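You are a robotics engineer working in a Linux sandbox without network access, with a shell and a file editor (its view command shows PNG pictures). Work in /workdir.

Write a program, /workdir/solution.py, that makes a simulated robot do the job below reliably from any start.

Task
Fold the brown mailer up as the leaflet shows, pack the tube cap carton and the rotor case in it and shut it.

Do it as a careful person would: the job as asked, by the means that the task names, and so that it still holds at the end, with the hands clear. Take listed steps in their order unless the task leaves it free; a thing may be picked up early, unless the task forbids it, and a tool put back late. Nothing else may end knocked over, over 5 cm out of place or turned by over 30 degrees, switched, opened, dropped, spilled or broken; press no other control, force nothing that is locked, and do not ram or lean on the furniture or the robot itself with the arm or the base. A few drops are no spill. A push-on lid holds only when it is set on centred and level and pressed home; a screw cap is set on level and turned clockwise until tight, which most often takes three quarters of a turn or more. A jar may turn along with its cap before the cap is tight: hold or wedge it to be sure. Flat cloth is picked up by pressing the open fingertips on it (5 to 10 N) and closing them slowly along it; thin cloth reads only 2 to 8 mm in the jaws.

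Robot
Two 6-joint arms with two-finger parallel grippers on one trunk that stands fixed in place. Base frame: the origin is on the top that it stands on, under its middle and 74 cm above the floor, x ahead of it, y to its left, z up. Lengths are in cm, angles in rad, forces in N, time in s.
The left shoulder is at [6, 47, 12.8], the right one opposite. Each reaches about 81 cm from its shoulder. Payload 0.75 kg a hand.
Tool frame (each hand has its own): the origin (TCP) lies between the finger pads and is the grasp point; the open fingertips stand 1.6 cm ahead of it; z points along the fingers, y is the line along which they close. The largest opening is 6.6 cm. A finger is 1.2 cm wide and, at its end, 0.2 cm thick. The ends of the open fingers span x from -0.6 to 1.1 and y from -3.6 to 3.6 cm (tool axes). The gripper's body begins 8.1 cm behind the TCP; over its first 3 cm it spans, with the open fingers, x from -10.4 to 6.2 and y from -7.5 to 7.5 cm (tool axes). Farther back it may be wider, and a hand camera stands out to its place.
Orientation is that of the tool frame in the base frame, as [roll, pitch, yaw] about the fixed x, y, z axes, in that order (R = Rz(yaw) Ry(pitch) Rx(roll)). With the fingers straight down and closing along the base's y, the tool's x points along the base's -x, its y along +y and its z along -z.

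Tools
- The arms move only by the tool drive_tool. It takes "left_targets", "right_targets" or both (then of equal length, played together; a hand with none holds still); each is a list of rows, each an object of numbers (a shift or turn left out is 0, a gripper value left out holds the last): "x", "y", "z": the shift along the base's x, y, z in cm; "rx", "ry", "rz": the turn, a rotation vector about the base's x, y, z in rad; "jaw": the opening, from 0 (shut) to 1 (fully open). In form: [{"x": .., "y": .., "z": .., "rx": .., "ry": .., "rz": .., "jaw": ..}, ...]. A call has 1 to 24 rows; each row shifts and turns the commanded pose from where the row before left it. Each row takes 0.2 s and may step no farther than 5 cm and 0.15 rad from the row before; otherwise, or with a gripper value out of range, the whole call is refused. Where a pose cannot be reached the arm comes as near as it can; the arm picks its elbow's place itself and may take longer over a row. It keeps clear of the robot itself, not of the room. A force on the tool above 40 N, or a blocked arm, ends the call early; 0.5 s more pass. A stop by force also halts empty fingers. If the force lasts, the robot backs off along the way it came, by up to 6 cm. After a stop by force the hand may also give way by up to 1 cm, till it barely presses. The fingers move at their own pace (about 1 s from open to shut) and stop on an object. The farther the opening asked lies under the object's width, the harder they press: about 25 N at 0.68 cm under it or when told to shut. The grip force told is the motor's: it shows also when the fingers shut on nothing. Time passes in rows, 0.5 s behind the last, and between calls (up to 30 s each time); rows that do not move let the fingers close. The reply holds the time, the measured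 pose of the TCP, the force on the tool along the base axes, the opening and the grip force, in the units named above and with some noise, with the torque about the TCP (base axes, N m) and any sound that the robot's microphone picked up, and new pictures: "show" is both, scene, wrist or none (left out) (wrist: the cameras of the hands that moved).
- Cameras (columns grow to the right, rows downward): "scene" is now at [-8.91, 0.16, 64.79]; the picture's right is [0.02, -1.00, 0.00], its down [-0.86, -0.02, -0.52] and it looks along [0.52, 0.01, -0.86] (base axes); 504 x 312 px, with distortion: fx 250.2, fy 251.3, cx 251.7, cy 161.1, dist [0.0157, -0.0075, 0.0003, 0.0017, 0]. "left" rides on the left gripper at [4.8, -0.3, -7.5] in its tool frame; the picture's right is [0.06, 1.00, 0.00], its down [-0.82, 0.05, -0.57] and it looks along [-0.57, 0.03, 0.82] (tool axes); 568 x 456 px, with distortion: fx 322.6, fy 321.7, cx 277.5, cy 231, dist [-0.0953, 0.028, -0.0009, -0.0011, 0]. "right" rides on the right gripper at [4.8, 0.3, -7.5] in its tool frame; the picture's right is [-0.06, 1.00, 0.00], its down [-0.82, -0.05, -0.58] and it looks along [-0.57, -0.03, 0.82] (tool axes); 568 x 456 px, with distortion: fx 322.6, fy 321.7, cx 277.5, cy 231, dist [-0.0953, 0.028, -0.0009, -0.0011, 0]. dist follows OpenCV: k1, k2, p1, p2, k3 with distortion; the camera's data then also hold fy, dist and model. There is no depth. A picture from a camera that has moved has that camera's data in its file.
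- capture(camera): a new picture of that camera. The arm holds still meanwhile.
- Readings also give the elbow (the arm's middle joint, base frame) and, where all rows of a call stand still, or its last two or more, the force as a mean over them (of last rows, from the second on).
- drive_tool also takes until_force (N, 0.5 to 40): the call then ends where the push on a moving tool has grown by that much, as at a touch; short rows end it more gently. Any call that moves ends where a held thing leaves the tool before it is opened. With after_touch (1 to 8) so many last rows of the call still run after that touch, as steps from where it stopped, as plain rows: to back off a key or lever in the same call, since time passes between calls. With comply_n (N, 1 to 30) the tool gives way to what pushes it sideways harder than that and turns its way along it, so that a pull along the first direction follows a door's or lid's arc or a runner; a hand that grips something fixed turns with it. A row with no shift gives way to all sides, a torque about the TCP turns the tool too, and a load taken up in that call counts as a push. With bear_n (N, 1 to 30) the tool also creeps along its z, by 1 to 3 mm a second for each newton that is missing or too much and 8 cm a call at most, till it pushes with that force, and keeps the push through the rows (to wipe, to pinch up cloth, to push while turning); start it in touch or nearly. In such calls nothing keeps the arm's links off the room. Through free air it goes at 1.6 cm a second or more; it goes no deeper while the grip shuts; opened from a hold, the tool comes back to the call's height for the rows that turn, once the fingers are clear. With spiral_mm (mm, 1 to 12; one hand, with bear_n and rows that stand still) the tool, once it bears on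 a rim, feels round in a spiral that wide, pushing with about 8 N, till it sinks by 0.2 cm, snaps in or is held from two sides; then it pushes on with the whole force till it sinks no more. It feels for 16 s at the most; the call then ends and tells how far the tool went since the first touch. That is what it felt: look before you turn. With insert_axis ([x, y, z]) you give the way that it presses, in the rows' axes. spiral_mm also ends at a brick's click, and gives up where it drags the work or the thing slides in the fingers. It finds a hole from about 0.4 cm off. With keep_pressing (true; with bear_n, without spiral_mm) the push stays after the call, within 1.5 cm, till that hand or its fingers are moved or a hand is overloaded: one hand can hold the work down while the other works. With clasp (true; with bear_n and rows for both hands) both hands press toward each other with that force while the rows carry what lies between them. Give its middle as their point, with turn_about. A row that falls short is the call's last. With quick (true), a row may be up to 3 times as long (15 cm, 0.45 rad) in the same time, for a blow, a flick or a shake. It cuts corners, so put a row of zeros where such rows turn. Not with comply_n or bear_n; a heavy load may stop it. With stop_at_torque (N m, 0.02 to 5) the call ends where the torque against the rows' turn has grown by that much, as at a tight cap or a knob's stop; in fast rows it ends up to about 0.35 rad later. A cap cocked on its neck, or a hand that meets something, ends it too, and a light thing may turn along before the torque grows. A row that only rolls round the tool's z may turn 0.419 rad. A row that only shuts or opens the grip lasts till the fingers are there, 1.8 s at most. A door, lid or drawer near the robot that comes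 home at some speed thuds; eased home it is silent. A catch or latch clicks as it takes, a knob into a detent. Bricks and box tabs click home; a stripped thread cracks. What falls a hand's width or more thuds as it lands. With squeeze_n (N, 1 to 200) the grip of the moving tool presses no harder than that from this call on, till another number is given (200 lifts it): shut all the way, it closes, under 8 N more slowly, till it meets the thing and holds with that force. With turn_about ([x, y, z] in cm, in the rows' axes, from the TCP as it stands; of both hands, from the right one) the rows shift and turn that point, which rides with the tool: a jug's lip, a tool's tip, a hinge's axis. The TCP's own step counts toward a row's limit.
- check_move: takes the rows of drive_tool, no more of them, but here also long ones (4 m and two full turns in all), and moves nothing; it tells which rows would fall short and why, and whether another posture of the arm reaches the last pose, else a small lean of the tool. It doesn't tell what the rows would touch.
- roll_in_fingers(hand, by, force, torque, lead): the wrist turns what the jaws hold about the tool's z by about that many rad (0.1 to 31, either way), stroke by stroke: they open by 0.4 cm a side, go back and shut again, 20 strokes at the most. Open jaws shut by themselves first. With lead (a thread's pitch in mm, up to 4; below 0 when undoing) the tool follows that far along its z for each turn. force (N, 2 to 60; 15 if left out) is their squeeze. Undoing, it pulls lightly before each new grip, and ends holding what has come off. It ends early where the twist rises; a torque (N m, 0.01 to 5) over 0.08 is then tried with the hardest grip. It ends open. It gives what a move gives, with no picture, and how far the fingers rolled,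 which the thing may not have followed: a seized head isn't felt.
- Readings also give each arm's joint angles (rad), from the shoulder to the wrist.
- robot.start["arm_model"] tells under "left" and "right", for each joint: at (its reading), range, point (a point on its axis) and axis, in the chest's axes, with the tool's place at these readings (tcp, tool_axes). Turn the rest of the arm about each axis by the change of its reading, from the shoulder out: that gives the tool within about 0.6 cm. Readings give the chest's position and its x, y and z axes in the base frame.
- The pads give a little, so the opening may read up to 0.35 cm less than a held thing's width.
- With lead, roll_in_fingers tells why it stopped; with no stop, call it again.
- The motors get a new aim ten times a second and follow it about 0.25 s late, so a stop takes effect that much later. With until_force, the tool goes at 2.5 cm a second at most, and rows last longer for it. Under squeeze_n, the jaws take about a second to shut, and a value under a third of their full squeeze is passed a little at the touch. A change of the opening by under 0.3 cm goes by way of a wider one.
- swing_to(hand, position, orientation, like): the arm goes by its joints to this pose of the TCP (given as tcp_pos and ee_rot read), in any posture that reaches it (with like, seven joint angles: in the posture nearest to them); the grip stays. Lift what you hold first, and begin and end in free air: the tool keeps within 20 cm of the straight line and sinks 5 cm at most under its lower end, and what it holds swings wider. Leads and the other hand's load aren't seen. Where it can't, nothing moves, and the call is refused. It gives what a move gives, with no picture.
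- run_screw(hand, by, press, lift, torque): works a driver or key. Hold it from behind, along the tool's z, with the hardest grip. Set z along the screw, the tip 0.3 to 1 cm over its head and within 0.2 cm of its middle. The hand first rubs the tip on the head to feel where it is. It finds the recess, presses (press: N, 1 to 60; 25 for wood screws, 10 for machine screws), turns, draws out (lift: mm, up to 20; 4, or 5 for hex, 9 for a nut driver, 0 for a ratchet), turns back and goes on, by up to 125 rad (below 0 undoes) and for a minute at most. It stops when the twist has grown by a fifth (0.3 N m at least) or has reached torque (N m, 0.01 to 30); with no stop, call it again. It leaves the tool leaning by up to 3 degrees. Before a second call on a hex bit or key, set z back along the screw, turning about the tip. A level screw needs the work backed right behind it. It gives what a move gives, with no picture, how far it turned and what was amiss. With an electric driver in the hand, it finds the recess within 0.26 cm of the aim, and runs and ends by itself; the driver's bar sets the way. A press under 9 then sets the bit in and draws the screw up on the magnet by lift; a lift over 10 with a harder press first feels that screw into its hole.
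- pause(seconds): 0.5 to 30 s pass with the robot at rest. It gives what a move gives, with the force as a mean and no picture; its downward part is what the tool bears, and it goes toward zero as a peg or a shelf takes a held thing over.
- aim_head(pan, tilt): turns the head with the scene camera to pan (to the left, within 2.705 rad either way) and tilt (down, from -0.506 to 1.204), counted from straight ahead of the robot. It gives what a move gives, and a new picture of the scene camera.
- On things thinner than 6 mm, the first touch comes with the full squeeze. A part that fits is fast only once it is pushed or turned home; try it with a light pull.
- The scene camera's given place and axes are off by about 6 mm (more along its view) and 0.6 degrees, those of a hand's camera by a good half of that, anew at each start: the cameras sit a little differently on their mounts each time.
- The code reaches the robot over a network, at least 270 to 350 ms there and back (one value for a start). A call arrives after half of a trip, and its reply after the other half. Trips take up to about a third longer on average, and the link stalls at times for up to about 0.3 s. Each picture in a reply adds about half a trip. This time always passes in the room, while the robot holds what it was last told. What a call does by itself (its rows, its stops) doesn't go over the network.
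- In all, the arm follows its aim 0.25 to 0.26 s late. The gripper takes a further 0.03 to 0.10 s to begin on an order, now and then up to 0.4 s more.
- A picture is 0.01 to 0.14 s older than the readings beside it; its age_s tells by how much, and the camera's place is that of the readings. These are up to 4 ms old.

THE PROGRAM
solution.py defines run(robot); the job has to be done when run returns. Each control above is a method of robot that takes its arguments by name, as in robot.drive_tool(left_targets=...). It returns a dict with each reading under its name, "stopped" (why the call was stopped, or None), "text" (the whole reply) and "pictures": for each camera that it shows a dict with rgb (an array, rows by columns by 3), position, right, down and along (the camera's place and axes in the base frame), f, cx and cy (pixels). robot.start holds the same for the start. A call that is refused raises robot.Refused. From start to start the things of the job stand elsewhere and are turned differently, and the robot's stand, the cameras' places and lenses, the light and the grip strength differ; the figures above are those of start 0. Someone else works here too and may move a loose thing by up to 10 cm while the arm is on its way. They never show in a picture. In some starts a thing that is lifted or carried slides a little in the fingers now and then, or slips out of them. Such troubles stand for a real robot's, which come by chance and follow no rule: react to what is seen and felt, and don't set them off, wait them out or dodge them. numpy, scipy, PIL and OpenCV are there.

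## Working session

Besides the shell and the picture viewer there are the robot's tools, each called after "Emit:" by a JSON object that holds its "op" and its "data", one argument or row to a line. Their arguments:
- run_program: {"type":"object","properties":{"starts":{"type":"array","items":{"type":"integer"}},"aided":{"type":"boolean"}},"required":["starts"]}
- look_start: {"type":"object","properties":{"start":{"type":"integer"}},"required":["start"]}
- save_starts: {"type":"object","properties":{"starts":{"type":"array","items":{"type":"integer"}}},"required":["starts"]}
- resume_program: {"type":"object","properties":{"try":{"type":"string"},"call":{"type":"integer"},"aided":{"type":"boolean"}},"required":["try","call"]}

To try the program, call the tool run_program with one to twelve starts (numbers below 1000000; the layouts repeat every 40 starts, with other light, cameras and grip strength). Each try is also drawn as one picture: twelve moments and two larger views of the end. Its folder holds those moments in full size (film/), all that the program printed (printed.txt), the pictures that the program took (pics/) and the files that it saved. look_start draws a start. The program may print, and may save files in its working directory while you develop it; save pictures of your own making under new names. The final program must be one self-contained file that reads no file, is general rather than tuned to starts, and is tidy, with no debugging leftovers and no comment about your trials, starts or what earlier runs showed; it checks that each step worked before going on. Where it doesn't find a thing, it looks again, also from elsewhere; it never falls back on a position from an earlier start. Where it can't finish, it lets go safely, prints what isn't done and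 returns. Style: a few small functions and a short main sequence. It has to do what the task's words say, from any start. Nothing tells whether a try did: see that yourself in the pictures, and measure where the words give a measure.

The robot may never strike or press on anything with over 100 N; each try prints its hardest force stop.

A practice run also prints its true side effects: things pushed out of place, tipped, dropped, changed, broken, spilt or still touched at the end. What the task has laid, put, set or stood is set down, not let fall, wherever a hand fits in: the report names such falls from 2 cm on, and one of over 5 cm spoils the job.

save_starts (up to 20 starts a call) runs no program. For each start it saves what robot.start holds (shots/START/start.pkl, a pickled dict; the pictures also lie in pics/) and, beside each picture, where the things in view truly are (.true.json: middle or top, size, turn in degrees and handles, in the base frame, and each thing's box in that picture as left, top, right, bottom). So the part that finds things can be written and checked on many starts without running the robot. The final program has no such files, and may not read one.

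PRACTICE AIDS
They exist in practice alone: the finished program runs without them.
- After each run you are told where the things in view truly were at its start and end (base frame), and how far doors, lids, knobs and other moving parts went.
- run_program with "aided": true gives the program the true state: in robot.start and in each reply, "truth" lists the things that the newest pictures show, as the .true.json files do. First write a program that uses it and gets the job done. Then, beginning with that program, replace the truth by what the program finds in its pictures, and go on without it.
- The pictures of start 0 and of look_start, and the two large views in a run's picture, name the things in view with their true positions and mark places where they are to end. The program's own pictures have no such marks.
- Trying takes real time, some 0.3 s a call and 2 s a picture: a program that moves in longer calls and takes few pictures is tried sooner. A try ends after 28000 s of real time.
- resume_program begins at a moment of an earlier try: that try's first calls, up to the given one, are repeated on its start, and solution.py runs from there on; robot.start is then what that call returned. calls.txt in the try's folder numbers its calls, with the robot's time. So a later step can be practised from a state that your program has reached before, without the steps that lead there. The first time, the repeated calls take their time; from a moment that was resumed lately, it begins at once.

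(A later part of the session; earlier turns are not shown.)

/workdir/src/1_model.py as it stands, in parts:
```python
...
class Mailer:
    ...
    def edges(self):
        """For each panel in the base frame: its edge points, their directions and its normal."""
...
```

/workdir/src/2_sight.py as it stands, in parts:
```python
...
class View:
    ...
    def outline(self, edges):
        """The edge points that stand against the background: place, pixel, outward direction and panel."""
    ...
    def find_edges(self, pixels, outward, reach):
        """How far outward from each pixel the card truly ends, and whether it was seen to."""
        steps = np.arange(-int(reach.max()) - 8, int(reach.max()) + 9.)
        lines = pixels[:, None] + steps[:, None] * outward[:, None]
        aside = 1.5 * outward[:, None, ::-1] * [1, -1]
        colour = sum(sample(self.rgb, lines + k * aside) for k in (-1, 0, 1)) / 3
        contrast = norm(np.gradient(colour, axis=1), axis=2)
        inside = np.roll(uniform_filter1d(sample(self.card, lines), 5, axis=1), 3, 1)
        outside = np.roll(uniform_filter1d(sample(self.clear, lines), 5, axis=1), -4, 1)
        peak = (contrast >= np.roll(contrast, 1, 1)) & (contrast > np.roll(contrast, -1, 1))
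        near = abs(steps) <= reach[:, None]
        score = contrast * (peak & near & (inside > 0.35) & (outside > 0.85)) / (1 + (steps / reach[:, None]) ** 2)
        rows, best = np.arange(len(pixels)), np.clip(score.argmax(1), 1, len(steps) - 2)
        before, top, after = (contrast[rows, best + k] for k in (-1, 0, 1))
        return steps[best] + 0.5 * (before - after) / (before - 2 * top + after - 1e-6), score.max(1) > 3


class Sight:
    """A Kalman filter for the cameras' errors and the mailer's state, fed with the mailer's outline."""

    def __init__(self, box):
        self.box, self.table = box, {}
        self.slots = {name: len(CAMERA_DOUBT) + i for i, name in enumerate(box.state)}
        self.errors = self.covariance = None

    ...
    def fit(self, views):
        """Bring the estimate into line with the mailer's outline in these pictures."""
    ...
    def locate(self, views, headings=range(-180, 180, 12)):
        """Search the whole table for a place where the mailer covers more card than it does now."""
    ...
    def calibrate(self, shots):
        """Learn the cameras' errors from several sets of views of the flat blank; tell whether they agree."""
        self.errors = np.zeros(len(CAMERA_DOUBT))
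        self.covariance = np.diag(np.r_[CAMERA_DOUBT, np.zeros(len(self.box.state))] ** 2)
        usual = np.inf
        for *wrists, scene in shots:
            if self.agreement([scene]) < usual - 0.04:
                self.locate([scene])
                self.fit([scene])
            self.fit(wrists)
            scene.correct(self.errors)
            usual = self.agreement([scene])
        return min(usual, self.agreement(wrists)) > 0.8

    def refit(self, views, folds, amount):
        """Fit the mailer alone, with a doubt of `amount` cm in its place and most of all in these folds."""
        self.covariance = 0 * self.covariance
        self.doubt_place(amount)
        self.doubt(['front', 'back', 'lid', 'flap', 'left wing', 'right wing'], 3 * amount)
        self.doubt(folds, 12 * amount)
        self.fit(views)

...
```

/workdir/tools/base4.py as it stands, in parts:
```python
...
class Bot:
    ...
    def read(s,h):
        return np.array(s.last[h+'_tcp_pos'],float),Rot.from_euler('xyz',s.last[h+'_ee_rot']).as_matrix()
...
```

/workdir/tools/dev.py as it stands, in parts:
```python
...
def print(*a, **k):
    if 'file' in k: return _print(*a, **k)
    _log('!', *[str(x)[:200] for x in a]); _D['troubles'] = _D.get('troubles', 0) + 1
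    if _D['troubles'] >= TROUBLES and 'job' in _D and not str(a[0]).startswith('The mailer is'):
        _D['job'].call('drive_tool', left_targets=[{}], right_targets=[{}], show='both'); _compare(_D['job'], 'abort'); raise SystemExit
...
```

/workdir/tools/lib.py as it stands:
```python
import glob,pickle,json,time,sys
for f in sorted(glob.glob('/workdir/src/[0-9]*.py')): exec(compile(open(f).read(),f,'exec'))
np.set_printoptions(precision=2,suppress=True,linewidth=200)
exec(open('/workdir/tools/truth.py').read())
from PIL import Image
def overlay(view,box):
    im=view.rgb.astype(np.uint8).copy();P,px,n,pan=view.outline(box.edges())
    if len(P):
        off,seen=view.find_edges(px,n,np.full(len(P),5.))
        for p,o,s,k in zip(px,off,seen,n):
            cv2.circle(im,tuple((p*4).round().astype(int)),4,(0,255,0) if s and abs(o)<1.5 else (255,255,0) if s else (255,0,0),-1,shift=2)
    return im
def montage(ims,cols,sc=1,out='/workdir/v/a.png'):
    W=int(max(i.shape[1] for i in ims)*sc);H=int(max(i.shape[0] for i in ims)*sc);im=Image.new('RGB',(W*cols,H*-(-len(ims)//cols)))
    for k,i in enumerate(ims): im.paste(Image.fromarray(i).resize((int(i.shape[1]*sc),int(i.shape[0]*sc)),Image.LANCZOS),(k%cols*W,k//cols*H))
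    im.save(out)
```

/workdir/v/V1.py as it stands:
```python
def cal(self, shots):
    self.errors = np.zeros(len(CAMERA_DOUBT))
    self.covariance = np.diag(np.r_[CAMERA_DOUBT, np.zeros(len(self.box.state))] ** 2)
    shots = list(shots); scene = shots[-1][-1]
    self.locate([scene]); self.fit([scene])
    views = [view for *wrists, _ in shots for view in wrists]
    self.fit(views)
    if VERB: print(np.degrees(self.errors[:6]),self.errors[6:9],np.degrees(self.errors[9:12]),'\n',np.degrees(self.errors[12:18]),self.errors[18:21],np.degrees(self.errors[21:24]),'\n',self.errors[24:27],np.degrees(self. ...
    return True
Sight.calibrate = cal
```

```bash
cd /workdir; cat src/6_steps.py; cat src/8_main.py
```

```text
# ---------------------------------------------------------------- the steps

FLAT_X, LIFTING_X, UPRIGHT_X = 22, 31.8, 25.5  # the mailer's middle before, while and after its lid is lifted
LOOKOUT = (29, 21, 19, 0, 30, 0)
CALIBRATION_POSES = [LOOKOUT, (25, 16, 16, -29, 35, 117), (18, 21, 12, -24, 29, 83), (15, 17, 12, 39, -9, 7),
                     (18, 18, 10, 22, 46, -124), (15, 15, 10, -27, 20, -88), (25, 22, 10, 19, 38, 134)]


def calibrate(job):
    """Find the mailer, and from its outline the true poses of the cameras and the hands."""
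    job.call('aim_head', pan=0, tilt=1.15)
    for _ in range(3):
        if job.sight.calibrate(job.look_from(*pose) for pose in CALIBRATION_POSES):
            break
    else:
        raise Trouble('the flat mailer was not found')
    for hand, arm in job.arms.items():
        arm.offsets = job.sight.errors[CAMERA_SLOTS[hand]][:6]
        arm.q = arm.q + arm.offsets
    job.survey()


def square_up(job, slack):
    """Drag the mailer to where the work on it is within reach, in strokes if it has far to turn."""
    box = job.box
    x = UPRIGHT_X if box['back'] > 45 else LIFTING_X if box['front'] > 61 else FLAT_X
    slack = 7 if box['lid'] > 20 else 1 if x == LIFTING_X else slack
    for _ in range(6):
        heading = box.state['heading'] = wrap(box['heading'])
        half_raised = any(20 < box[f'{side} outer'] < 80 for side in SIDE)
        if half_raised or max(abs(heading) / 4, abs(box['x'] - x), abs(box['y'])) < slack:
            return
        stroke, yaw = np.clip(heading, -64, 64), np.clip(heading, -32, 32) - heading
        hands = ['right'] if box.latched('left') else list(SIDE)
        for hand in hands:
            if box.latched('left'):
                pinch_front(job, hand)
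            else:
                spot = [min(0, 29.5 - max(x, box['x'])), (10 if yaw else 11.5) * SIDE[hand], 0.3]
                hold(job, hand, turn(Z, yaw) @ spot, turn(Z, yaw) @ lean(20, 20 * SIDE[hand], SIDE[hand] * U), 0, 8)
        drag(job, hands, x if stroke == heading else min(box['x'], 14), heading - stroke)
        for hand in hands:
            release(job, hand, 3 * box.latched('left'))
        job.survey()
    raise Trouble('the mailer does not come to its place')


def crease_inner_wall(job, hand):
    s = SIDE[hand]
    crease(job, hand, np.array([2.5, 20.5 * s, 0]), s * V, 5.58, -s, 47)
    job.box.set(hand, inner=20)


def crease_front_wall(job, hand):
    crease(job, hand, np.array([11.14, -3, 0]), U, 5.75, 1, 51, squeeze=10.5)
    job.box.set(front=19)


def fold_front_wall(job, hand):
    """Card springs back, so each fold is taken well past upright, and more than once."""
    scoop(job, hand, 'front', Hinge([5.16, -3, HALF_CARD], U), 5.84, 50, 1, slant=20)
    carry(job, hand, 'front', [135, 80, 135, 80, 135, 78], -6 * Z)
    release(job, hand, 3)


def crease_wing(job, hand):
    crease(job, hand, np.array([-16.8, 12.1, 0]), V, 4.9, -1, 43)
    job.box.set(hand, wing=18)


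def fold_back_wall(job, hand):
    """Lift the lid by its wing, which brings the back wall up, and bend the lid back out of the way."""
    holder, wall, lying = OTHER[hand], PANELS['back'][1], job.box['back'] < 45
    if lying:
        hold(job, holder, [-1.9, 0, 0.3], lean(22, 0, V), OPEN)
    if job.box['back'] < 15:
        scoop(job, hand, 'left wing', Hinge([-16.5, 7.2, HALF_CARD], V), 4.9, 43, 1, slant=-5, wrist=-1)
        carry(job, hand, 'left wing', [(25, 0, 22)], 3 * wall.normal(25))
    else:
        pinch(job, hand, 'left wing', (-16.5, 10), [sin(5), -cos(5), 0], 1, wrist=-1)
    if lying:
        carry(job, hand, 'left wing', [(55, 0, 8)], 3 * wall.normal(55))
        drag(job, [holder, hand], UPRIGHT_X + 1)
        carry(job, hand, 'left wing', [(85, 0, 0), (42, 0, 0)], [3 * U, 0 * U])
        release(job, holder, distance=7, then=2 * U - 5 * V + 3 * Z)
    hold(job, holder, [1.3, -13.3, 0.3], lean(0, -42, -U), 5)
    carry(job, hand, 'left wing', [(70, 0, 0), (128, 0, 0), (135, -45, 0), (152, -70, 0), (76, -30, 0)],
          [3 * U - 3 * Z, -4 * Z, -2.5 * U - 11 * Z, -2.5 * U - 9 * Z, -Z])
    release(job, hand, 3, 4.5, then=5 * U + 4 * Z)
    release(job, holder)


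def fold_ears(job, hand):
    s = SIDE[hand]
    hold_side(job, OTHER[hand])
    for wall, way, slant in (('back', -1, 26), ('front', 1, 12)):
        ear = f'{hand} {wall} ear'
        if job.box[ear] < 65:
            pinch(job, hand, ear, (8 * way, 11.6 * s), [-way * cos(slant), -s * sin(slant), 0], -s * way)
            carry(job, hand, ear, [146, 82, 146, 82, 146, 86])
            release(job, hand, 2.5, then=5 * Z + 5 * s * V)
    release(job, OTHER[hand])


def raise_side(job, hand):
    """Stand the side wall up, then grip it lower down to break the stiff crease along its top."""
    s, inner = SIDE[hand], f'{hand} inner'
    wall = Hinge([1.5, 8.33 * s, HALF_CARD], s * V)
    hold_side(job, OTHER[hand])
    if sum(job.box[fold] for fold in lineage(inner)) < 35:
        scoop(job, hand, inner, Hinge([2, 14.92 * s, HALF_CARD], s * V), 5.58, 50, -s)
    else:
        pinch(job, hand, inner, (2, 18.2 * s), -s * V, -s, jaw=4)
    carry(job, hand, inner, [(45, 0, 30), (90, 0, 20), (46, 0, 20)], [2 * wall.normal(45), -2 * s * V, 0 * Z])
    release(job, hand, 4.6, 4, then=0 * Z)
    angle = job.box[f'{hand} outer']
    job.move(hand, Goal(wall.at(angle, 13, 1.1), wall.hand(angle, -s)), Goal(wall.at(angle, 6.14, 1.1), stride=1))
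    job.move(hand, Goal(wall.at(angle, 6.14, 0.6), jaw=2.5, stride=0.2),
             Goal(wall.at(angle, 6.14), jaw=0.3, stride=0.2), wait=0)
    job.grip(hand, most=1.0)
    job.box.set(hand, top=0, inner=0)
    carry(job, hand, inner, [(29, 52, 0), (9, 121, 0), (45, 58, 0)], [-wall.normal(29), -2 * wall.normal(9), 0 * Z])
    release(job, hand, 4.6, 7, then=2 * Z)
    job.box.set(hand, outer=37, top=52, inner=16)
    release(job, OTHER[hand])


def ear_grip(box, side):
    """The goal that sets two fingertips on the sloping top edges of this side's ears."""
    s = SIDE[side]
    front, back = box.on(f'{side} front ear', 9.64, 12 * s), box.on(f'{side} back ear', -9.64, 12 * s)
    return Goal((front + back) / 2, lean(0, 24 * s, s * U), min(OPEN, front[0] - back[0] - 0.2))


def draw_walls_up(job, hand):
    """Pull the two ears under this hand together, which stands the front and back walls upright."""
    box, goals = job.box, []
    start = box['front'], box['back'], box[f'{hand} front ear'], box[f'{hand} back ear'], 5
    for front, back, front_ear, back_ear, force in np.linspace(start, (92, 90, 96, 96, 10), 9):
        box.set(front=front, back=back)
        box.set(hand, front_ear=front_ear, back_ear=back_ear)
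        goals.append(ear_grip(box, hand)._replace(force=-force * Z))
    job.move(hand, *goals)
    box.set(hand, front_ear=80, back_ear=80)


def straddle(box, side, outer, top, inner, radius, tilt, play):
    """The goal with one fingertip on the inner wall and the other one outside the outer wall."""
    s = SIDE[side]
    box.set(side, outer=outer, top=top, inner=inner)
    wall, axes = PANELS[f'{side} outer'][1], lean(0, tilt * s, V)
    point, across = box.on(f'{side} inner', 0, s * (14.92 + radius), -HALF_CARD), s * axes[:, 1]
    jaw = min(OPEN, (wall.at(outer, 0, -HALF_CARD) - point) @ wall.normal(outer) / (across @ wall.normal(outer)) + play)
    return Goal(point + across * jaw / 2, axes, jaw)


def between(stages, count):
    """Evenly spaced rows from each stage to the next."""
    return [row for start, end in zip(stages, stages[1:]) for row in np.linspace(start, end, count + 1)[1:]]


def roll_side(job, hand):
    """Roll the inner wall over the ears and press its tab into the slot."""
    box, s, holder = job.box, SIDE[hand], OTHER[hand]
    braced, clicks = not box.latched(holder), job.clicks
    if braced:
        grip = ear_grip(box, holder)
        job.approach(holder, grip._replace(point=grip.point + 5 * Z), folds=['front', 'back'])
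        grip = ear_grip(box, holder)
        job.move(holder, grip._replace(point=grip.point + 0.8 * Z), grip._replace(force=-4 * Z, stride=0.3))
    else:
        hold_side(job, holder)
    stages = [(box[f'{hand} outer'], box[f'{hand} top'], box[f'{hand} inner'], 3.5, 55, 2.2), (55, 66, 20, 3.5, 55, 2.2),
              (63, 66, 22, 3.6, 47, 0.4), (88, 66, 26, 4, 28, 0), (91, 80, 30, 4, 25, 0), (91, 85, 55, 4, 20, 0),
              (91, 85, 72, 4.2, 10, 0), (91, 80, 92, 4.6, 0, 0)]
    first = straddle(box, hand, *stages[0])
    job.approach(hand, first._replace(point=first.point + 2 * s * V + 4 * Z))
    job.move(hand, Goal(first.point + 1.2 * s * V), *[straddle(box, hand, *row) for row in between(stages[:4], 6)])
    if braced:
        draw_walls_up(job, holder)
    job.move(hand, *[straddle(box, hand, *row) for row in between(stages[3:], 6)])
    box.set(hand, outer=90, top=90, inner=90)
    latch(job, hand, clicks)
    release(job, holder, distance=7)


def latch(job, hand, clicks):
    """Squeeze the double wall, rock it, stroke it down and press on its top, till its tab clicks home."""
    s = SIDE[hand]
    foot, ridge = np.array([0, 8 * s, 1.5]), np.array([0, 7.9 * s, 6.2])
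    rocking = [Goal(axes=lean(0, -8 * s, V), force=-8 * Z), Goal(axes=lean(0, -16 * s, V), force=-8 * Z)]
    stroking = [Goal(foot, lean(0, 0, V), 1.6), Goal(foot + 1.5 * Z), Goal(jaw=0), Goal(), Goal(),
                Goal(foot, force=-22 * Z, stride=0.3)]
    for goals, squeeze in (([Goal(foot, lean(0, 0, V), 0, -3 * Z, 1)], FULL_SQUEEZE), (rocking[:1], FULL_SQUEEZE),
                           (rocking[1:], FULL_SQUEEZE), (stroking, 11), (rocking, FULL_SQUEEZE)):
        if job.clicks == clicks:
            job.move(hand, *goals, wait=3, squeeze_n=squeeze)
    job.move(hand, Goal(foot, lean(0, 0, V), 1.5), Goal(jaw=3), Goal(foot + 7 * Z), wait=0, squeeze_n=FULL_SQUEEZE)
    if job.clicks == clicks:
        job.move(hand, Goal(jaw=0), Goal(ridge + 0.8 * Z), Goal(ridge, force=-4 * Z, stride=0.3),
                 Goal(force=-12 * Z), wait=2)
    release(job, hand, distance=3)


def fold_flap(job, hand):
    hold_front(job, OTHER[hand])
    pinch(job, hand, 'flap', (-24, 5), [sin(15), -cos(15), 0], 1, jaw=5, distance=10, wrist=-1)
    carry(job, hand, 'flap', [128, 66])
    release(job, hand, 2.5, 9, then=3 * V)
    release(job, OTHER[hand], 3)


def fold_wing(job, hand):
    """Turn the wing a little by hand, then push it round and squeeze it flat against the lid."""
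    box, s, wing = job.box, SIDE[hand], f'{hand} wing'
    hinge = Hinge([-15.5, 7.2 * s, HALF_CARD], s * V)

    def behind(angle, gap=0.):
        yaw, (rotation, shift) = np.interp(angle, [0, 110], [35, 0]), box.place('lid')
        across = hinge.normal(-yaw)
        point = hinge.at(angle, 3.8, -np.interp(angle, [40, 110], [0.35, 0.15]) - gap)
        jaw = max(0, point[2] + np.interp(angle, [80, 130], [1, 0]))
        axes = tool(-hinge.along(-yaw) + tan(25) * U, s * across)
        return Goal(rotation @ (point - jaw / 2 * across) + shift, rotation @ axes, jaw)

    hold_front(job, OTHER[hand])
    if box[wing] < 14:
        pinch(job, hand, wing, (-16.8, 10.3 * s), [cos(27), -s * sin(27), 0], s, jaw=4)
        carry(job, hand, wing, [50, 21])
        release(job, hand, 2.5, 6, then=6 * s * V)
        job.play({hand: job.to_post(hand, *LOOKOUT)}, 0)
    first = behind(box[wing], 1.5)
    job.approach(hand, first._replace(point=first.point - 3.5 * first.axes[:, 2]), wrist=-1, folds=lineage(wing))
    job.move(hand, behind(box[wing], 1.5), *map(behind, np.linspace(box[wing], 170, 18)))
    job.move(hand, *map(behind, np.linspace(160, 90, 7)), wait=0)
    box.set(hand, wing=95)
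    release(job, hand, distance=5, then=2 * s * V + 4 * Z)
    release(job, OTHER[hand], 3)


def open_lid(job, hand):
    """Take a lid whose flap has missed the mailer back, and bend the flap anew."""
    s, slant = SIDE[hand], np.interp(job.box['lid'] + job.box['flap'], [100, 125], [15, 0])
    pinch(job, hand, 'flap', (-24, 5 * s), [sin(slant), -s * cos(slant), 0], -s, jaw=5, distance=10)
    carry(job, hand, 'flap', [(-45, 128), (-12, 66)])
    release(job, hand, 2.5, 9, then=3 * s * V)
    job.play({hand: job.to_post(hand, *LOOKOUT)}, 0)


# The angles of the back wall, the lid, the flap and the hand while the lid shuts, and the rear finger's gap to it.
CLOSING = [(88, 0, 72, 0, 1.3), (89, 25, 84, 0, 1.3), (89, 40, 103, 8, 0.8), (89, 48, 121, 20, 0.1),
           (89, 60, 124, 30, 0.1), (89, 70, 117, 32, 0.1)]


def shut_lid(job, hand):
    """Bring the lid over with one finger behind it, while the other one steers the flap inside the front wall."""
    box, s, holder = job.box, SIDE[hand], OTHER[hand]

    def steer(back, lid, flap, tilt, play):
        box.set(back=back, lid=lid, flap=flap)
        axes, outside = lean(tilt, 8 * s, U - 0.2 * s * V), -box.place('lid')[0][:, 2]
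        point, across = box.on('flap', -24.2, s, -HALF_CARD), axes[:, 1]
        jaw = np.clip(((point - box.on('lid', -18, 0, -HALF_CARD)) @ outside - play) / (across @ outside), 2.5, OPEN)
        return Goal(point - jaw / 2 * across, axes, jaw, np.clip(lid / 50, 0, 1) * (-2 * U - 4.5 * Z))

    def press(lid, tilt, jaw):
        box.set(lid=lid)
        axes = lean(tilt, 8 * s, U - 0.2 * s * V)
        return Goal(box.on('lid', -17.8, s, -HALF_CARD) + jaw / 2 * axes[:, 1], axes, jaw, -4 * Z)

    hold(job, holder, [0, -8.15 * s, 6.2], lean(0, -48 * s, V), 0, force=15)
    if box['lid'] > 10:
        open_lid(job, hand)
    first = steer(box['back'], box['lid'], box['flap'], -5, 1.3)
    job.approach(hand, Goal(first.point - 6 * first.axes[:, 2], first.axes, first.jaw), folds=['lid', 'flap'])
    stages = [(box['back'], box['lid'], box['flap'], -5, 1.3), *[row for row in CLOSING if row[1] > box['lid'] + 8]]
    job.move(hand, *[steer(*row) for row in [stages[0], *between(stages, 7)]])
    if job.lag(hand)[2] > 1:
        raise Trouble('the flap did not go in')
    job.move(hand, *[press(*row) for row in between([(70, 32, job.arms[hand].jaw), (92, 8, 5.6)], 8)],
             Goal(force=-10 * Z))
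    box.set(lid=90, flap=90)
    release(job, hand)
    release(job, holder)


# ---------------------------------------------------------------- the job

# What to do, with which hand or item, and how far it must leave the folds bent at least (0: only measure).
STEPS = [
    *[(crease_inner_wall, hand, named(hand, inner=13)) for hand in SIDE],
    (crease_front_wall, 'right', named(front=13)),
    (fold_front_wall, 'right', named(front=62)),
    (crease_wing, 'left', named(left_wing=12)),
    (fold_back_wall, 'left', named(back=65, lid=-20, left_wing=0)),
    *[(fold_ears, hand, named(hand, back_ear=65, front_ear=65, wing=0)) for hand in SIDE],
    *[step for hand in SIDE for step in ((raise_side, hand, named(hand, outer=25, top=30, inner=0)),
                                         (roll_side, hand, named(hand, outer=80, top=0, inner=0)))],
    (fold_flap, 'left', named(flap=50)),
    *[(fold_wing, hand, named(hand, wing=80)) for hand in SIDE],
    *[(pack, name, {}) for name in SIZES],
    (shut_lid, 'right', named(lid=80, flap=0)),
]


def let_go(job):
    """Open both hands where they are and draw them back."""
    for hand in SIDE:
        try:
            release(job, hand, min(OPEN, job.width(hand) + 2), 3)
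        except Trouble as trouble:
            print(f'The {hand} hand could not draw back: {trouble}.')


def attempt(job, step, subject, least):
    """Do one step and check it by eye; where it goes wrong, let go, look again and repeat it."""
    for slack in (1.5, 1.5, 1.5, 1, 1, 1):
        before = dict(job.box.state)
        try:
            if job.box['back'] < 45:
                make_room(job)
            square_up(job, slack)
            step(job, subject)
            job.survey(list(least))
        except Trouble as trouble:
            print(f'{step.__name__} ({subject}): {trouble}.')
            let_go(job)
            job.box.state.update({fold: before[fold] for fold in FOLDS})
            job.survey(list(least))
            if not least:
                continue
        if all(job.box[fold] * np.sign(angle) >= abs(angle) for fold, angle in least.items()):
            return
        print(f'{step.__name__} ({subject}) did not take.')
    raise Trouble(f'{step.__name__} ({subject}) keeps failing')


def run(robot):
    job, remaining = Job(robot), list(STEPS)
    try:
        calibrate(job)
        while remaining:
            attempt(job, *remaining[0])
            remaining.pop(0)
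        print('The mailer is folded, packed and shut.')
    except Trouble as trouble:
        let_go(job)
        print(f'Stopped: {trouble}. Not done:', ', '.join(f'{step.__name__} ({what})' for step, what, _ in remaining))
```

```bash
cd /workdir; cat src/4_moves.py; cat tools/recal.py
```

```text
# ---------------------------------------------------------------- moving

OPEN = 6.6
FULL_SQUEEZE = 200
ROWS_PER_CALL = 24
ARM_ALOFT, FOREARM_UP = np.array([0.6, -0.41, 1.75]), np.array([0, -0.15, -0.3, 0, 0, 0])


class Goal(NamedTuple):
    """A pose of the fingertips, with the opening and the push to have there; None keeps what is."""
    point: np.ndarray = None
    axes: np.ndarray = None
    jaw: float = None
    force: np.ndarray = 0 * Z
    stride: float = 2.


class Arm:
    """What one arm was last told, in its true joint angles."""

    def __init__(self, hand, reply):
        self.hand, self.offsets, self.tip, self.jaw = hand, np.zeros(6), TIP, OPEN
        self.halt(reply)

    def measured(self, reply):
        return read_joints(reply, self.hand) + self.offsets

    def halt(self, reply):
        """Take note of a stop, which leaves the commanded pose only roughly known."""
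        self.q, self.way, self.force, self.unsure = self.measured(reply), np.zeros(6), 0 * Z, True
        self.command = forward(self.hand, self.q - self.offsets + lead(self.hand, self.q, self.way))

    def row(self, q, force, jaw):
        """The row that brings the soft joints to q, with this push at the fingertips."""
        self.way = np.clip(self.way + (q - self.q) / 0.002, -1, 1)
        self.q, self.force, self.jaw = q, force, jaw
        push = force @ jacobian(self.hand, q, self.tip)[:3] / STIFFNESS
        place, rotation = forward(self.hand, q - self.offsets + lead(self.hand, q, self.way) + push)
        shift, twist = place - self.command[0], rotvec(rotation @ self.command[1].T)
        share = 1 / max(1, norm(shift) / 4.95, norm(twist) / 0.149)
        self.command = self.command[0] + share * shift, spin(share * twist) @ self.command[1]
        values = np.r_[share * shift, share * twist, np.clip(jaw / OPEN, 0, 1)]
        return dict(zip(('x', 'y', 'z', 'rx', 'ry', 'rz', 'jaw'), values.tolist()))


class Job:
    """The robot, what is known about the mailer and the items, and moves in the mailer's frame."""

    def __init__(self, robot):
        self.robot, self.reply, self.box = robot, robot.start, Mailer()
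        self.sight = Sight(self.box)
        self.arms = {hand: Arm(hand, self.reply) for hand in SIDE}
        self.packed, self.clicks = {}, 0

    def call(self, control, **arguments):
        try:
            self.reply = getattr(self.robot, control)(**arguments)
        except self.robot.Refused as refusal:
            raise Trouble(f'{control} was refused: {refusal}') from None
        self.clicks += 'click' in self.reply['text']

    def width(self, hand):
        return self.reply[f'{hand}_grip_width']

    def pose(self, hand, measured=False):
        """The fingertips' place and axes as last told, or as measured."""
        arm = self.arms[hand]
        place, rotation = forward(hand, arm.measured(self.reply) if measured else arm.q)
        return self.box.from_base(place + rotation @ arm.tip), self.box.axes.T @ rotation

    def lag(self, hand):
        return self.pose(hand, measured=True)[0] - self.pose(hand)[0]

    def fixed(self, point, axes, jaw=OPEN):
        """The goal for a pose that is given in the base frame."""
        return Goal(self.box.from_base(point), self.box.axes.T @ axes, jaw)

    def joints(self, hand, point, axes, wrist):
        rotation = self.box.axes @ axes
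        q = inverse(hand, self.box.to_base(point) - rotation @ self.arms[hand].tip, rotation, wrist)
        if q is None:
            raise Trouble(f'the {hand} hand cannot reach')
        return q

    def plan(self, hand, goals):
        """The joint angles, push and opening for each row of straight moves through these goals."""
        arm, plan = self.arms[hand], []
        last = Goal(*self.pose(hand), arm.jaw, arm.force @ self.box.axes)
        for goal in goals:
            goal = Goal(*(old if new is None else new for old, new in zip(last, goal)))
            shift, twist, push = goal.point - last.point, rotvec(goal.axes @ last.axes.T), goal.force - last.force
            count = 1 + int(max(norm(shift) / goal.stride, norm(twist) / 0.11, norm(push) / 5))
            for k in np.arange(1, count + 1) / count:
                q = self.joints(hand, last.point + k * shift, spin(k * twist) @ last.axes, np.sign(arm.q[4]))
                plan.append((q, self.box.axes @ (last.force + k * push), last.jaw + k * (goal.jaw - last.jaw)))
            last = goal
        if abs(np.diff([arm.q] + [q for q, _, _ in plan], axis=0)).max() > 0.8:
            raise Trouble(f'the {hand} wrist cannot follow')
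        return plan

    def route(self, hand, goal, tip=TIP, wrist=1):
        """A plan that goes by the joints through free air. Where the arm needs a swing, it comes from above."""
        arm, plan = self.arms[hand], []
        arm.tip = tip
        stations = [self.joints(hand, goal.point, goal.axes, wrist)]
        if arm.unsure or wrist * arm.q[4] < 0:
            stations.insert(0, stations[0] + FOREARM_UP)
            self.swing(hand, np.r_[ARM_ALOFT, stations[0][3:]])
        for start, end in zip([arm.q] + stations, stations):
            poses = [forward(hand, q) for q in np.linspace(start, end, 21)]
            count = 1 + int(20 * max(max(norm(b[0] - a[0]) / 4, norm(rotvec(b[1] @ a[1].T)) / 0.13)
                                     for a, b in zip(poses, poses[1:])))
            plan += [(q, 0 * Z, goal.jaw) for q in np.linspace(start, end, count + 1)[1:]]
        return plan

    def swing(self, hand, q):
        arm = self.arms[hand]
        place, rotation = forward(hand, q - arm.offsets)
        self.call('swing_to', hand=hand, position=place.tolist(), like=np.insert(q, 2, 0).tolist(),
                  orientation=Rotation.from_matrix(rotation).as_euler('xyz').tolist())
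        if self.reply['stopped']:
            self.halt()
            raise Trouble(self.reply['stopped'])
        arm.way, arm.q, arm.command, arm.unsure = np.sign(q - arm.q), q, (place, rotation), False

    def halt(self):
        for arm in self.arms.values():
            arm.halt(self.reply)

    def play(self, plans, wait=1, show='none', stops=3, **options):
        """Run these hands' plans together. Go on after a harmless stop; raise Trouble after any other."""
        count = max(map(len, plans.values())) + wait
        plans = {hand: plan + plan[-1:] * (count - len(plan)) for hand, plan in plans.items()}
        for first in range(0, count, ROWS_PER_CALL):
            end = first + ROWS_PER_CALL
            rows = {f'{hand}_targets': [self.arms[hand].row(*state) for state in plan[first:end]]
                    for hand, plan in plans.items()}
            self.call('drive_tool', **rows, **options, show=show if end >= count else 'none')
            stopped, cut = self.reply['stopped'], re.search(r'row (\d+).*', self.reply['text'])
            if stopped or cut:
                reached = first + (int(cut[1]) - 1 if cut else 0)
                rest = {hand: plans[hand][reached:] if hand in plans else [(arm.q, arm.force, arm.jaw)]
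                        for hand, arm in self.arms.items()}
                self.halt()
                if not stopped:  # a row that only falls short leaves the pushes on
                    for hand, arm in self.arms.items():
                        arm.row(arm.q, rest[hand][0][1], arm.jaw)
                if not stops or (stopped and 'left the tool' not in stopped):
                    raise Trouble(stopped or cut[0])
                return self.play(rest, 1, show, stops - 1, **options)

    def move(self, hand, *goals, **options):
        self.play({hand: self.plan(hand, goals)}, **options)

    def to_post(self, hand, x, y, z, forward_lean, outward_lean, roll):
        """The route to a pose for looking, which is given for the left hand and mirrored for the right."""
        s = SIDE[hand]
        axes = lean(forward_lean, s * outward_lean, s * U) @ turn(Z, s * roll)
        return self.route(hand, self.fixed([x, s * y, z], axes))

    def look_from(self, *pose):
        self.play({hand: self.to_post(hand, *pose) for hand in SIDE}, 2, 'both')
        return self.sight.views(self.reply)

    def survey(self, folds=()):
        """Take the hands out of the way, and measure where the mailer is and how far these folds stand."""
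        self.sight.follow(self.look_from(*LOOKOUT), folds)

    def approach(self, hand, goal, tip=TIP, wrist=1, folds=()):
        """Travel to a goal near the mailer and measure the mailer once more from there."""
        self.play({hand: self.route(hand, goal, tip, wrist)}, 2, 'wrist')
        self.sight.glance(self.sight.views(self.reply), folds)

    def grip(self, hand, least=0.1, most=0.7, force=0 * Z, squeeze=FULL_SQUEEZE):
        """Shut the jaws, and make sure by their width that they hold the right thing."""
        self.move(hand, Goal(jaw=0, force=force), wait=1, squeeze_n=squeeze)
        if not least < self.width(hand) < most:
            raise Trouble(f'the {hand} hand missed its grip')
"""recal.py CODE [RUNGLOB] : replay the calibration"""
exec(open('/workdir/tools/lib.py').read())
import multiprocessing as mp
cv2.setNumThreads(1)
exec(open(sys.argv[1]).read())
def residual(sight,replies):
    out=[]
    for r in replies:
        for v in sight.views(r)[:2]:
            P,px,n,_=v.outline(sight.box.edges())
            if len(P)>8:
                off,seen=v.find_edges(px,n,np.full(len(P),25.));out.append((v.camera,np.median(abs(off[seen])) if seen.sum()>5 else 99))
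    return [np.median([e for c,e in out if c==h]) for h in SIDE]+[max(e for c,e in out)]
def work(d):
    S=[]
    for n in range(2,9):
        try: s=pickle.load(open(f'{d}/snap{n:03d}.pkl','rb'))
        except FileNotFoundError: return
        if not s['tag'].startswith('look_from') or 'survey' in s['tag']: return
        S.append(s['reply'])
    box=Mailer();sight=Sight(box);t=time.process_time()
    def shots():
        for r in S:
            yield sight.views(r)
            if VERB and "A.py" in sys.argv[1]: T=truth_of(r['truth']);print('   ',np.round([box['x']-T['x'],box['y']-T['y'],wrap(box['heading']-T['heading'])],2),np.degrees(sight.errors[:6]).round(1),np.degrees(sight.errors[12:18]).round(1),sight.errors[24:27].round(1),np.round(residual(sight,[r]),1))
    ok=sight.calibrate(shots());t=time.process_time()-t
    Ts=[truth_of(r['truth']) for r in S];Ts=[T for T in Ts if 'x' in T];T=Ts[-1]
    return d[5:],ok,np.array([box['x']-T['x'],box['y']-T['y'],wrap(box['heading']-T['heading'])]),np.array(residual(sight,S)),norm(sight.errors/CAMERA_DOUBT),abs(Ts[0]['x']-T['x'])+abs(Ts[0]['y']-T['y']),t
D=sorted(glob.glob('runs/'+(sys.argv+['0[6-9]*'])[2]));VERB=len(D)<4
if VERB: R=[work(d) for d in D]
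else:
    with mp.Pool(2) as P: R=P.map(work,D,2)
R=[r for r in R if r]
E=np.array([r[2] for r in R]);print(len(R),'runs; median |err|',np.median(abs(E),0),'res',np.median([r[3] for r in R],0),'norm',np.percentile([r[4] for r in R],[50,90]),'cpu',np.mean([r[6] for r in R]).round(1))
for r in R:
    if VERB or not r[1] or abs(r[2][:2]).max()>1 or r[3][:2].max()>1.5 or r[3][2]>4 or r[4]>7.5: print(r[0],r[1],'err',r[2],'res',r[3],f'norm {r[4]:.1f} moved {r[5]:.1f}')
```

```bash
cd /workdir; cat src/5_skills.py; cat src/7_packing.py
```

```text
# ---------------------------------------------------------------- handling the card

CARD_FRICTION = 0.7
ARM_STIFFNESS = 3.5  # N per cm, sideways


def hold(job, hand, spot, axes, jaw, force=12):
    """Press the mailer down with the fingertips."""
    spot = np.array(spot, float)
    job.approach(hand, Goal(spot + 7 * Z, axes, jaw), TIP - 0.6 * np.sign(axes[2, 0]) * U)
    job.move(hand, Goal(spot + 1.2 * Z), Goal(spot, force=-4 * Z, stride=0.4), Goal(force=-force * Z))
    if abs(job.lag(hand)[2]) > 0.55:
        raise Trouble(f'the {hand} hand did not come down on the card')


def release(job, hand, jaw=None, distance=5, then=5 * Z):
    """Let go where the hand has got to, and draw it back along its fingers."""
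    point, axes = job.pose(hand, measured=True)
    back = point - distance * axes[:, 2]
    job.move(hand, Goal(point, axes), Goal(jaw=jaw), Goal(back), Goal(back + then, stride=3), wait=0,
             squeeze_n=FULL_SQUEEZE)


def drag(job, hands, x, heading=0):
    """Slide the mailer to the robot's centre line with the hands that hold it."""
    box, there = job.box, Mailer()
    there.set(x=x, heading=heading)
    points, axes = zip(*map(job.pose, hands))
    forces = np.array([job.arms[hand].force for hand in hands])

    def slide(target, pulls):
        start, plans = np.array([box['x'], box['y'], box['heading']]), {hand: [] for hand in hands}
        for place in np.linspace(start, target, 3 + int(norm((target - start) * [1, 1, 0.25])))[1:]:
            box.set(**dict(zip(('x', 'y', 'heading'), place)))
            for hand, *pose, force in zip(hands, points, axes, forces + pulls):
                arm = job.arms[hand]
                plans[hand].append((job.joints(hand, *pose, np.sign(arm.q[4])), force, arm.jaw))
        job.play(plans)
        return np.array([box.axes @ job.lag(hand) for hand in hands]) * [1, 1, 0]

    target, ways = np.array([x, 0, heading]), there.to_base(points) - box.to_base(points)
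    pulls = CARD_FRICTION * (-forces[:, 2:]).clip(0) * ways / norm(ways, axis=1, keepdims=True).clip(1)
    lags = slide(target, pulls)
    if abs(lags).max() > 0.6:
        lags = slide(target, pulls - ARM_STIFFNESS * lags)
    slide(target + lags.mean(0), 0)


def crease(job, hand, edge, outward, length, flip, fold, squeeze=9.5):
    """Start a fold: one fingertip holds the card down while the other one lifts its edge."""
    jaw, press = min(OPEN, length + 0.9), -1.48 * squeeze * Z
    spot = edge - (jaw - 0.66) * outward + 0.3 * Z

    def tilted(angle):
        return turn(np.cross(outward, Z), angle) @ tool(-Z, -flip * outward)

    # Touching down with each fingertip in turn tells the tilt at which the outer one is as low as it can be.
    job.approach(hand, Goal(spot + 5 * Z, tilted(-5.5), jaw), TIP + flip * jaw / 2 * V)
    job.move(hand, Goal(spot + Z), Goal(spot, force=-5 * Z, stride=0.4), wait=2)
    point, axes = job.pose(hand, measured=True)
    job.move(hand, Goal(axes=tilted(1), force=-8 * Z), wait=2)
    step = point[2] - flip * jaw * axes[2, 1] - job.pose(hand, measured=True)[0][2]
    level = np.degrees(step / jaw) - 0.2
    # The width of the grip tells how far from the crease the inner fingertip stands.
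    for tries_left in (3, 2, 1, 0):
        job.move(hand, Goal(spot, tilted(level), force=press), wait=0)
        job.grip(hand, length - 0.9, jaw + 0.2, press, squeeze)
        miss = job.width(hand) - length + 0.02
        if abs(miss) < 0.13 or not tries_left:
            break
        above, spot = spot + 0.5 * Z, spot + 0.7 * miss * outward
        job.move(hand, Goal(jaw=jaw, force=-8 * Z), Goal(above), Goal(spot + 0.5 * Z))
    job.arms[hand].tip = TIP + flip * job.width(hand) / 2 * V
    spot = job.pose(hand)[0] + job.lag(hand) * [1, 1, 0]
    # The edge is likeliest to slip off the finger while the crease first gives, so that part goes slowly.
    angles = np.r_[0.6, 1.5, 3:11:2.5, 12:26, 27:fold + 1:4]
    job.move(hand, *[Goal(spot, tilted(level + angle), force=press) for angle in angles])
    job.move(hand, Goal(jaw=min(OPEN, job.width(hand) + 0.5), force=press), Goal(spot + 0.3 * Z),
             Goal(spot + 2 * Z - 1.5 * tilted(fold)[:, 2]), Goal(spot + 8 * Z, tilted(20)),
             wait=0, squeeze_n=FULL_SQUEEZE)


def scoop(job, hand, panel, hinge, length, angle, flip, slant=0, wrist=1):
    """Get one finger under a barely raised panel, with the hand at `angle`, and pinch it up to that angle."""
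    axes = hinge.hand(angle, flip, slant)

    def entry(back):
        under_edge = hinge.at(job.box[panel], length, -HALF_CARD) - 0.45 * hinge.normal(angle)
        depth = min(2.3, (under_edge[2] - 0.15 - 0.2 * cos(angle)) / sin(angle) - 0.6 * abs(sin(slant)))
        jaw = depth * tan(angle - job.box[panel]) + 1.5
        point = under_edge - depth * hinge.along(angle) + jaw / 2 * hinge.normal(angle)
        return Goal(point - back * axes[:, 2], axes, jaw), depth / cos(angle - job.box[panel])

    def squeezed(fold):
        gap = depth * sin(angle - fold)
        point = hinge.at(fold, length - depth) - gap / 2 * hinge.normal(angle)
        return Goal(point, jaw=gap + 0.3, force=-2 * Z * (fold > job.box[panel]), stride=1)

    job.approach(hand, entry(4)[0], wrist=wrist, folds=[panel])
    inside, depth = entry(0)
    job.move(hand, entry(3)[0], inside._replace(stride=1))
    job.move(hand, *map(squeezed, np.linspace(job.box[panel], angle, 6)), wait=0)
    job.box.state[panel] = angle
    job.grip(hand, force=-2 * Z)


def pinch(job, hand, panel, spot, fingers, flip, jaw=3.2, distance=7, wrist=1):
    """Take a raised panel between the jaws; `spot` and `fingers` are given on the flat blank."""
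    def at(back):
        axes = job.box.place(panel)[0] @ tool(fingers, flip * Z)
        return Goal(job.box.on(panel, *spot) - back * axes[:, 2], axes, jaw)

    job.approach(hand, at(distance), wrist=wrist, folds=lineage(panel))
    job.move(hand, at(distance - 1), at(0), wait=0)
    job.grip(hand)


def carry(job, hand, panel, stages, forces=0 * Z):
    """Move the hand that grips a panel so that its innermost folds pass through these stages."""
    box, stages = job.box, np.reshape(stages, (len(stages), -1))
    folds = lineage(panel)[-stages.shape[1]:]
    (point, axes), (rotation, shift) = job.pose(hand), box.place(panel)
    point, axes = (point - shift) @ rotation, rotation.T @ axes
    last, goals = np.r_[[box[fold] for fold in folds], job.arms[hand].force @ box.axes], []
    for stage in np.hstack([stages, np.broadcast_to(forces, (len(stages), 3))]):
        for between in np.linspace(last, stage, 2 + int(abs(stage - last)[:-3].max() / 6.2))[1:]:
            box.state.update(zip(folds, between))
            rotation, shift = box.place(panel)
            goals.append(Goal(rotation @ point + shift, rotation @ axes, force=between[-3:]))
        last = stage
    job.move(hand, *goals)
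    if job.width(hand) < 0.1:
        raise Trouble(f'the {panel} slipped out of the {hand} hand')


def hold_side(job, hand):
    """Hold the mailer by this hand's side: on the flat wall, or on top of the finished one."""
    s = SIDE[hand]
    if job.box.latched(hand):
        hold(job, hand, [0, 7.9 * s, 6.2], lean(0, 35 * s, s * U), 6)
    else:
        hold(job, hand, [0, 11.5 * s, 0.3], lean(0, 30 * s, s * U), OPEN)


def pinch_front(job, hand):
    s = SIDE[hand]
    pinch(job, hand, 'front', (9, 2.8 * s), [-cos(35), -s * sin(35), 0], -s, jaw=3)


def hold_front(job, hand):
    pinch_front(job, hand)
    carry(job, hand, 'front', [91], -8 * Z)


# ---------------------------------------------------------------- picking and packing

SEARCH_POSES = [LOOKOUT, (22, 32, 27, 0, -10, 0), (26, 22, 24, 0, 10, 100), (14, 20, 26, 0, -10, 180)]
BERTHS = np.array([9, 13.4, 13.4])  # how near to each of the COLUMNS the fingers can come
ITEM_SQUEEZE = 15


def find_items(job, *names):
    """These items' poses (x, y, z of the foot, heading), looked for from one place after another."""
    best = dict.fromkeys(names, (0, None))
    for pose in SEARCH_POSES:
        for view in job.look_from(*pose):
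            best = {name: max(best[name], spot_item(view, name), key=lambda found: found[0]) for name in names}
        if all(score > 0.65 for score, _ in best.values()):
            break
    for name, (score, _) in best.items():
        if score < 0.45:
            raise Trouble(f'the {name} was not found')
    return [place for _, place in best.values()]


def item_grip(place, rise=0.):
    """The fingertips' point and axes, in the base frame, for holding an item at this pose."""
    return place[:3] + (0.65 + rise) * Z, turn(Z, place[3]) @ lean(15, 0, V)


def room(hand, place):
    """How much room the robot's own columns leave the hand at this grip; it needs least when it leans away."""
    point, axes = item_grip(place)
    if any(inverse(hand, point + rise * Z - axes @ TIP, axes, 1) is None for rise in (0, 9)):
        return -np.inf
    away = place[:2] - COLUMNS
    return np.min(norm(away, axis=1) - BERTHS - abs(wrap(place[3] - bearing(away))).clip(max=70) / 10)


def pull_clear(job, hand, place):
    """Slide an item away from the nearest column with the fingertips on its top."""
    away = unit(min(place[:2] - COLUMNS, key=norm))
    top, end = (job.fixed(*item_grip(np.r_[place[:2] + gap * away, 0, bearing(away)], 1.15), jaw=1.5)
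                for gap in (0.6, 7.6))
    job.play({hand: job.route(hand, top._replace(point=top.point + 8 * Z))}, 0)
    job.move(hand, Goal(top.point + Z), Goal(top.point, force=-4 * Z, stride=0.3),
             Goal(end.point, force=-4 * Z, stride=0.8))
    release(job, hand)


def bear(job, hand, name, plan, wait=0):
    """Run a plan with an item in the hand, and make sure that it is still there."""
    job.play({hand: plan}, wait, stops=0)
    if job.width(hand) < SIZES[name][1] - 0.8:
        raise Trouble(f'the {name} slipped out of the {hand} hand')


def pick(job, name, place):
    """Lift the item by its long sides. Returns the hand and the pose at which the item lay."""
    hand = 'left' if place[1] > 0 else 'right'
    for _ in range(3):
        headings = sorted(wrap(place[3] + np.array([0, 180])), key=abs)
        place = max((np.r_[place[:3], heading] for heading in headings), key=lambda grip: min(room(hand, grip), 0))
        if room(hand, place) >= 0:
            break
        pull_clear(job, hand, place)
        place, = find_items(job, name)
    job.play({hand: job.route(hand, job.fixed(*item_grip(place, 9)))}, 2, 'wrist')
    score, place = spot_item(job.sight.views(job.reply)[0], name, place)
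    if score < 0.45:
        raise Trouble(f'the {name} is not where it was')
    grip = job.fixed(*item_grip(place))
    job.move(hand, grip._replace(point=grip.point + 3.5 * Z), grip._replace(stride=0.8), wait=0)
    job.grip(hand, SIZES[name][1] - 0.6, SIZES[name][1] + 0.4, squeeze=ITEM_SQUEEZE)
    bear(job, hand, name, job.plan(hand, [Goal(grip.point + 3 * Z, stride=0.8)]))
    return hand, place


def carry_low(job, hand, name, place):
    bear(job, hand, name, job.route(hand, job.fixed(*item_grip(place, 3), jaw=0)))


def put(job, hand, name, place, over=3):
    """Lower the held item onto this pose from `over` cm above it, and let go if it gets there."""
    grip = job.fixed(*item_grip(place), jaw=0)
    above = grip._replace(point=grip.point + over * Z)
    bear(job, hand, name, job.plan(hand, [above, Goal(grip.point + Z, stride=1.2),
                                          Goal(grip.point, force=-3 * Z, stride=0.3)]), wait=1)
    if job.lag(hand)[2] > 0.9:
        bear(job, hand, name, job.plan(hand, [above]))
        return False
    job.move(hand, Goal(job.pose(hand, measured=True)[0]), Goal(jaw=job.width(hand) + 0.8), wait=2)
    job.move(hand, Goal(grip.point + 3 * Z, stride=1), Goal(grip.point + 11 * Z), wait=2, show='wrist',
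             squeeze_n=FULL_SQUEEZE)
    return True


def swept(box):
    """Points (x, y) that the blank's edge passes on its way to the station and beyond it."""
    start = np.array([box['x'], box['y'], wrap(box['heading'])])
    turned = [[min(start[0], 14), 0, np.clip(start[2], -64, 64)]] if abs(start[2]) > 64 else []
    ghost, points = Mailer(), [[LIFTING_X - 16.5, 21, 0]]
    for x, y, heading in between([start, *turned, [FLAT_X, 0, 0], [LIFTING_X, 0, 0]], 8):
        ghost.set(x=x, y=y, heading=heading)
        points += [edge[0][::3] for edge in ghost.edges()]
    return np.vstack(points)[:, :2]


def make_room(job):
    """Set aside the items that lie where the blank or the hands have to pass."""
    places, way = find_items(job, *SIZES), swept(job.box)
    for i, name in enumerate(SIZES):
        place, other = places[i], places[1 - i]
        if norm(way - place[:2], axis=1).min() < 6.5:
            spots = grid(np.arange(0., 27), np.sign(place[1]) * np.arange(20., 39))
            gaps = [norm(spots[:, None] - points, axis=2).min(1) - least
                    for points, least in ((way, 8.5), (COLUMNS, 21.5), (other[None, :2], 11))]
            best = np.argmax(np.min(gaps, axis=0).clip(max=0) - 0.02 * norm(spots - place[:2], axis=1))
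            hand, _ = pick(job, name, place)
            places[i] = np.r_[spots[best], 0, 0]
            carry_low(job, hand, name, places[i])
            if not put(job, hand, name, places[i]):
                raise Trouble(f'the {name} could not be set aside')
            job.survey()


def pack(job, name):
    """Lay the item lengthwise on the mailer's floor, beside the other one."""
    box, (place,) = job.box, find_items(job, name)
    u, v, _ = box.from_base(place[:3])
    if abs(u) < 4 and abs(v) < 6:
        job.packed[name] = np.sign(v)
        return
    hand, origin = pick(job, name, place)
    side = -sum(job.packed.values()) or SIDE[hand]
    inside = np.r_[box.to_base([-0.3, side * (5.6 - 0.63 * SIZES[name][1]), 0.3]), box['heading']]
    beside = np.r_[box.to_base([1, 16 * SIDE[hand], 0]), box['heading']]
    rise = [Goal(box.from_base(beside[:3]) + 8.3 * Z)]
    bear(job, hand, name, job.plan(hand, [Goal(job.pose(hand)[0] + max(0, 10 - origin[0]) * U)]))
    carry_low(job, hand, name, beside)
    bear(job, hand, name, job.plan(hand, rise))
    if not put(job, hand, name, inside, over=7.4):
        bear(job, hand, name, job.plan(hand, rise))
        carry_low(job, hand, name, origin)
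        put(job, hand, name, origin)
        raise Trouble(f'the {name} did not go down into the mailer')
    if spot_item(job.sight.views(job.reply)[0], name, inside)[0] < 0.3:
        raise Trouble(f'the {name} is not seen in the mailer')
    job.packed[name] = side
```

```bash
cd /workdir; cat tools/ed.py; cat > /tmp/e.py <<'EOF'
exec(open('/workdir/tools/ed.py').read())
s=open('src/2_sight.py').read()
a=s.index("        usual = np.inf\n"); b=s.index("    def refit(")
s=s[:a]+'''        shots = list(shots)
        wrists, scene = [view for shot in shots for view in shot[:-1]], shots[-1][-1]
        self.locate([scene])
        self.fit([scene])
        self.fit(wrists)
        misfits = [view.misfit(self.box.edges()) for view in wrists]
        return np.median(misfits) < 2 and sorted(misfits)[-2] < 5

'''+s[b:]
s=s.replace('''        return steps[best] + 0.5 * (before - after) / (before - 2 * top + after - 1e-6), score.max(1) > 3
''','''        return steps[best] + 0.5 * (before - after) / (before - 2 * top + after - 1e-6), score.max(1) > 3

    def misfit(self, edges):
        """By how many pixels the outline mostly misses the card's edge."""
        _, pixels, outward, _ = self.outline(edges)
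        if len(pixels) < 8:
            return np.inf
        offset, seen = self.find_edges(pixels, outward, np.full(len(pixels), 25.))
        return np.median(abs(offset[seen])) if seen.sum() > 5 else np.inf
''')
open('src/2_sight.py','w').write(s)
EOF
python3 /tmp/e.py
cat > v/V2.py <<'EOF'
_cal=Sight.calibrate
def cal(self, shots):
    shots=list(shots); 
    ok=_cal(self,shots)
    m=sorted(v.misfit(self.box.edges()) for s in shots for v in s[:2])
    print('M',np.round([np.median(m),*m[-3:]],1),flush=True)
    return ok
def cal(self, shots):
    def gen():
        for s in shots:
            keep.append(s); yield s
    keep=[]
    ok=_cal(self,gen())
    m=sorted(v.misfit(self.box.edges()) for s in keep for v in s[:2])
    print('M',*np.round([np.median(m),*m[-3:]],1),flush=True)
    return ok
Sight.calibrate=cal
EOF
time python3 tools/recal.py v/V2.py > /tmp/o.txt; grep -v '^M' /tmp/o.txt; for k in 2 3 4 5; do grep '^M' /tmp/o.txt | awk -v k=$k '{print $k}' | sort -g | tail -6 | tr '\n' ' '; echo; done
```

```text
def sub(p,a,b):
    p='/workdir/'+p;s=open(p).read();assert s.count(a)==1,(p,a,s.count(a));open(p,'w').write(s.replace(a,b))
def cut(p,a,z,b):
    p='/workdir/'+p;s=open(p).read();i=s.index(a);j=s.index(z,i) if z else len(s);open(p,'w').write(s[:i]+b+s[j:])
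97 runs; median |err| [0.23 0.14 0.54] res [0.48 0.49 1.3 ] norm [3.93 5.15] cpu 1.3
079_start72 True err [-1.05 -0.04  0.38] res [0.63 0.37 1.05] norm 4.1 moved 0.0
0.8 0.8 0.8 0.8 0.9 0.9 
1.2 1.2 1.2 1.3 1.3 1.4 
1.4 1.4 1.4 1.4 1.5 1.5 
2.1 2.1 2.2 2.2 2.2 2.3 
real	1m22.135s
user	2m34.968s
sys	0m1.206s
```

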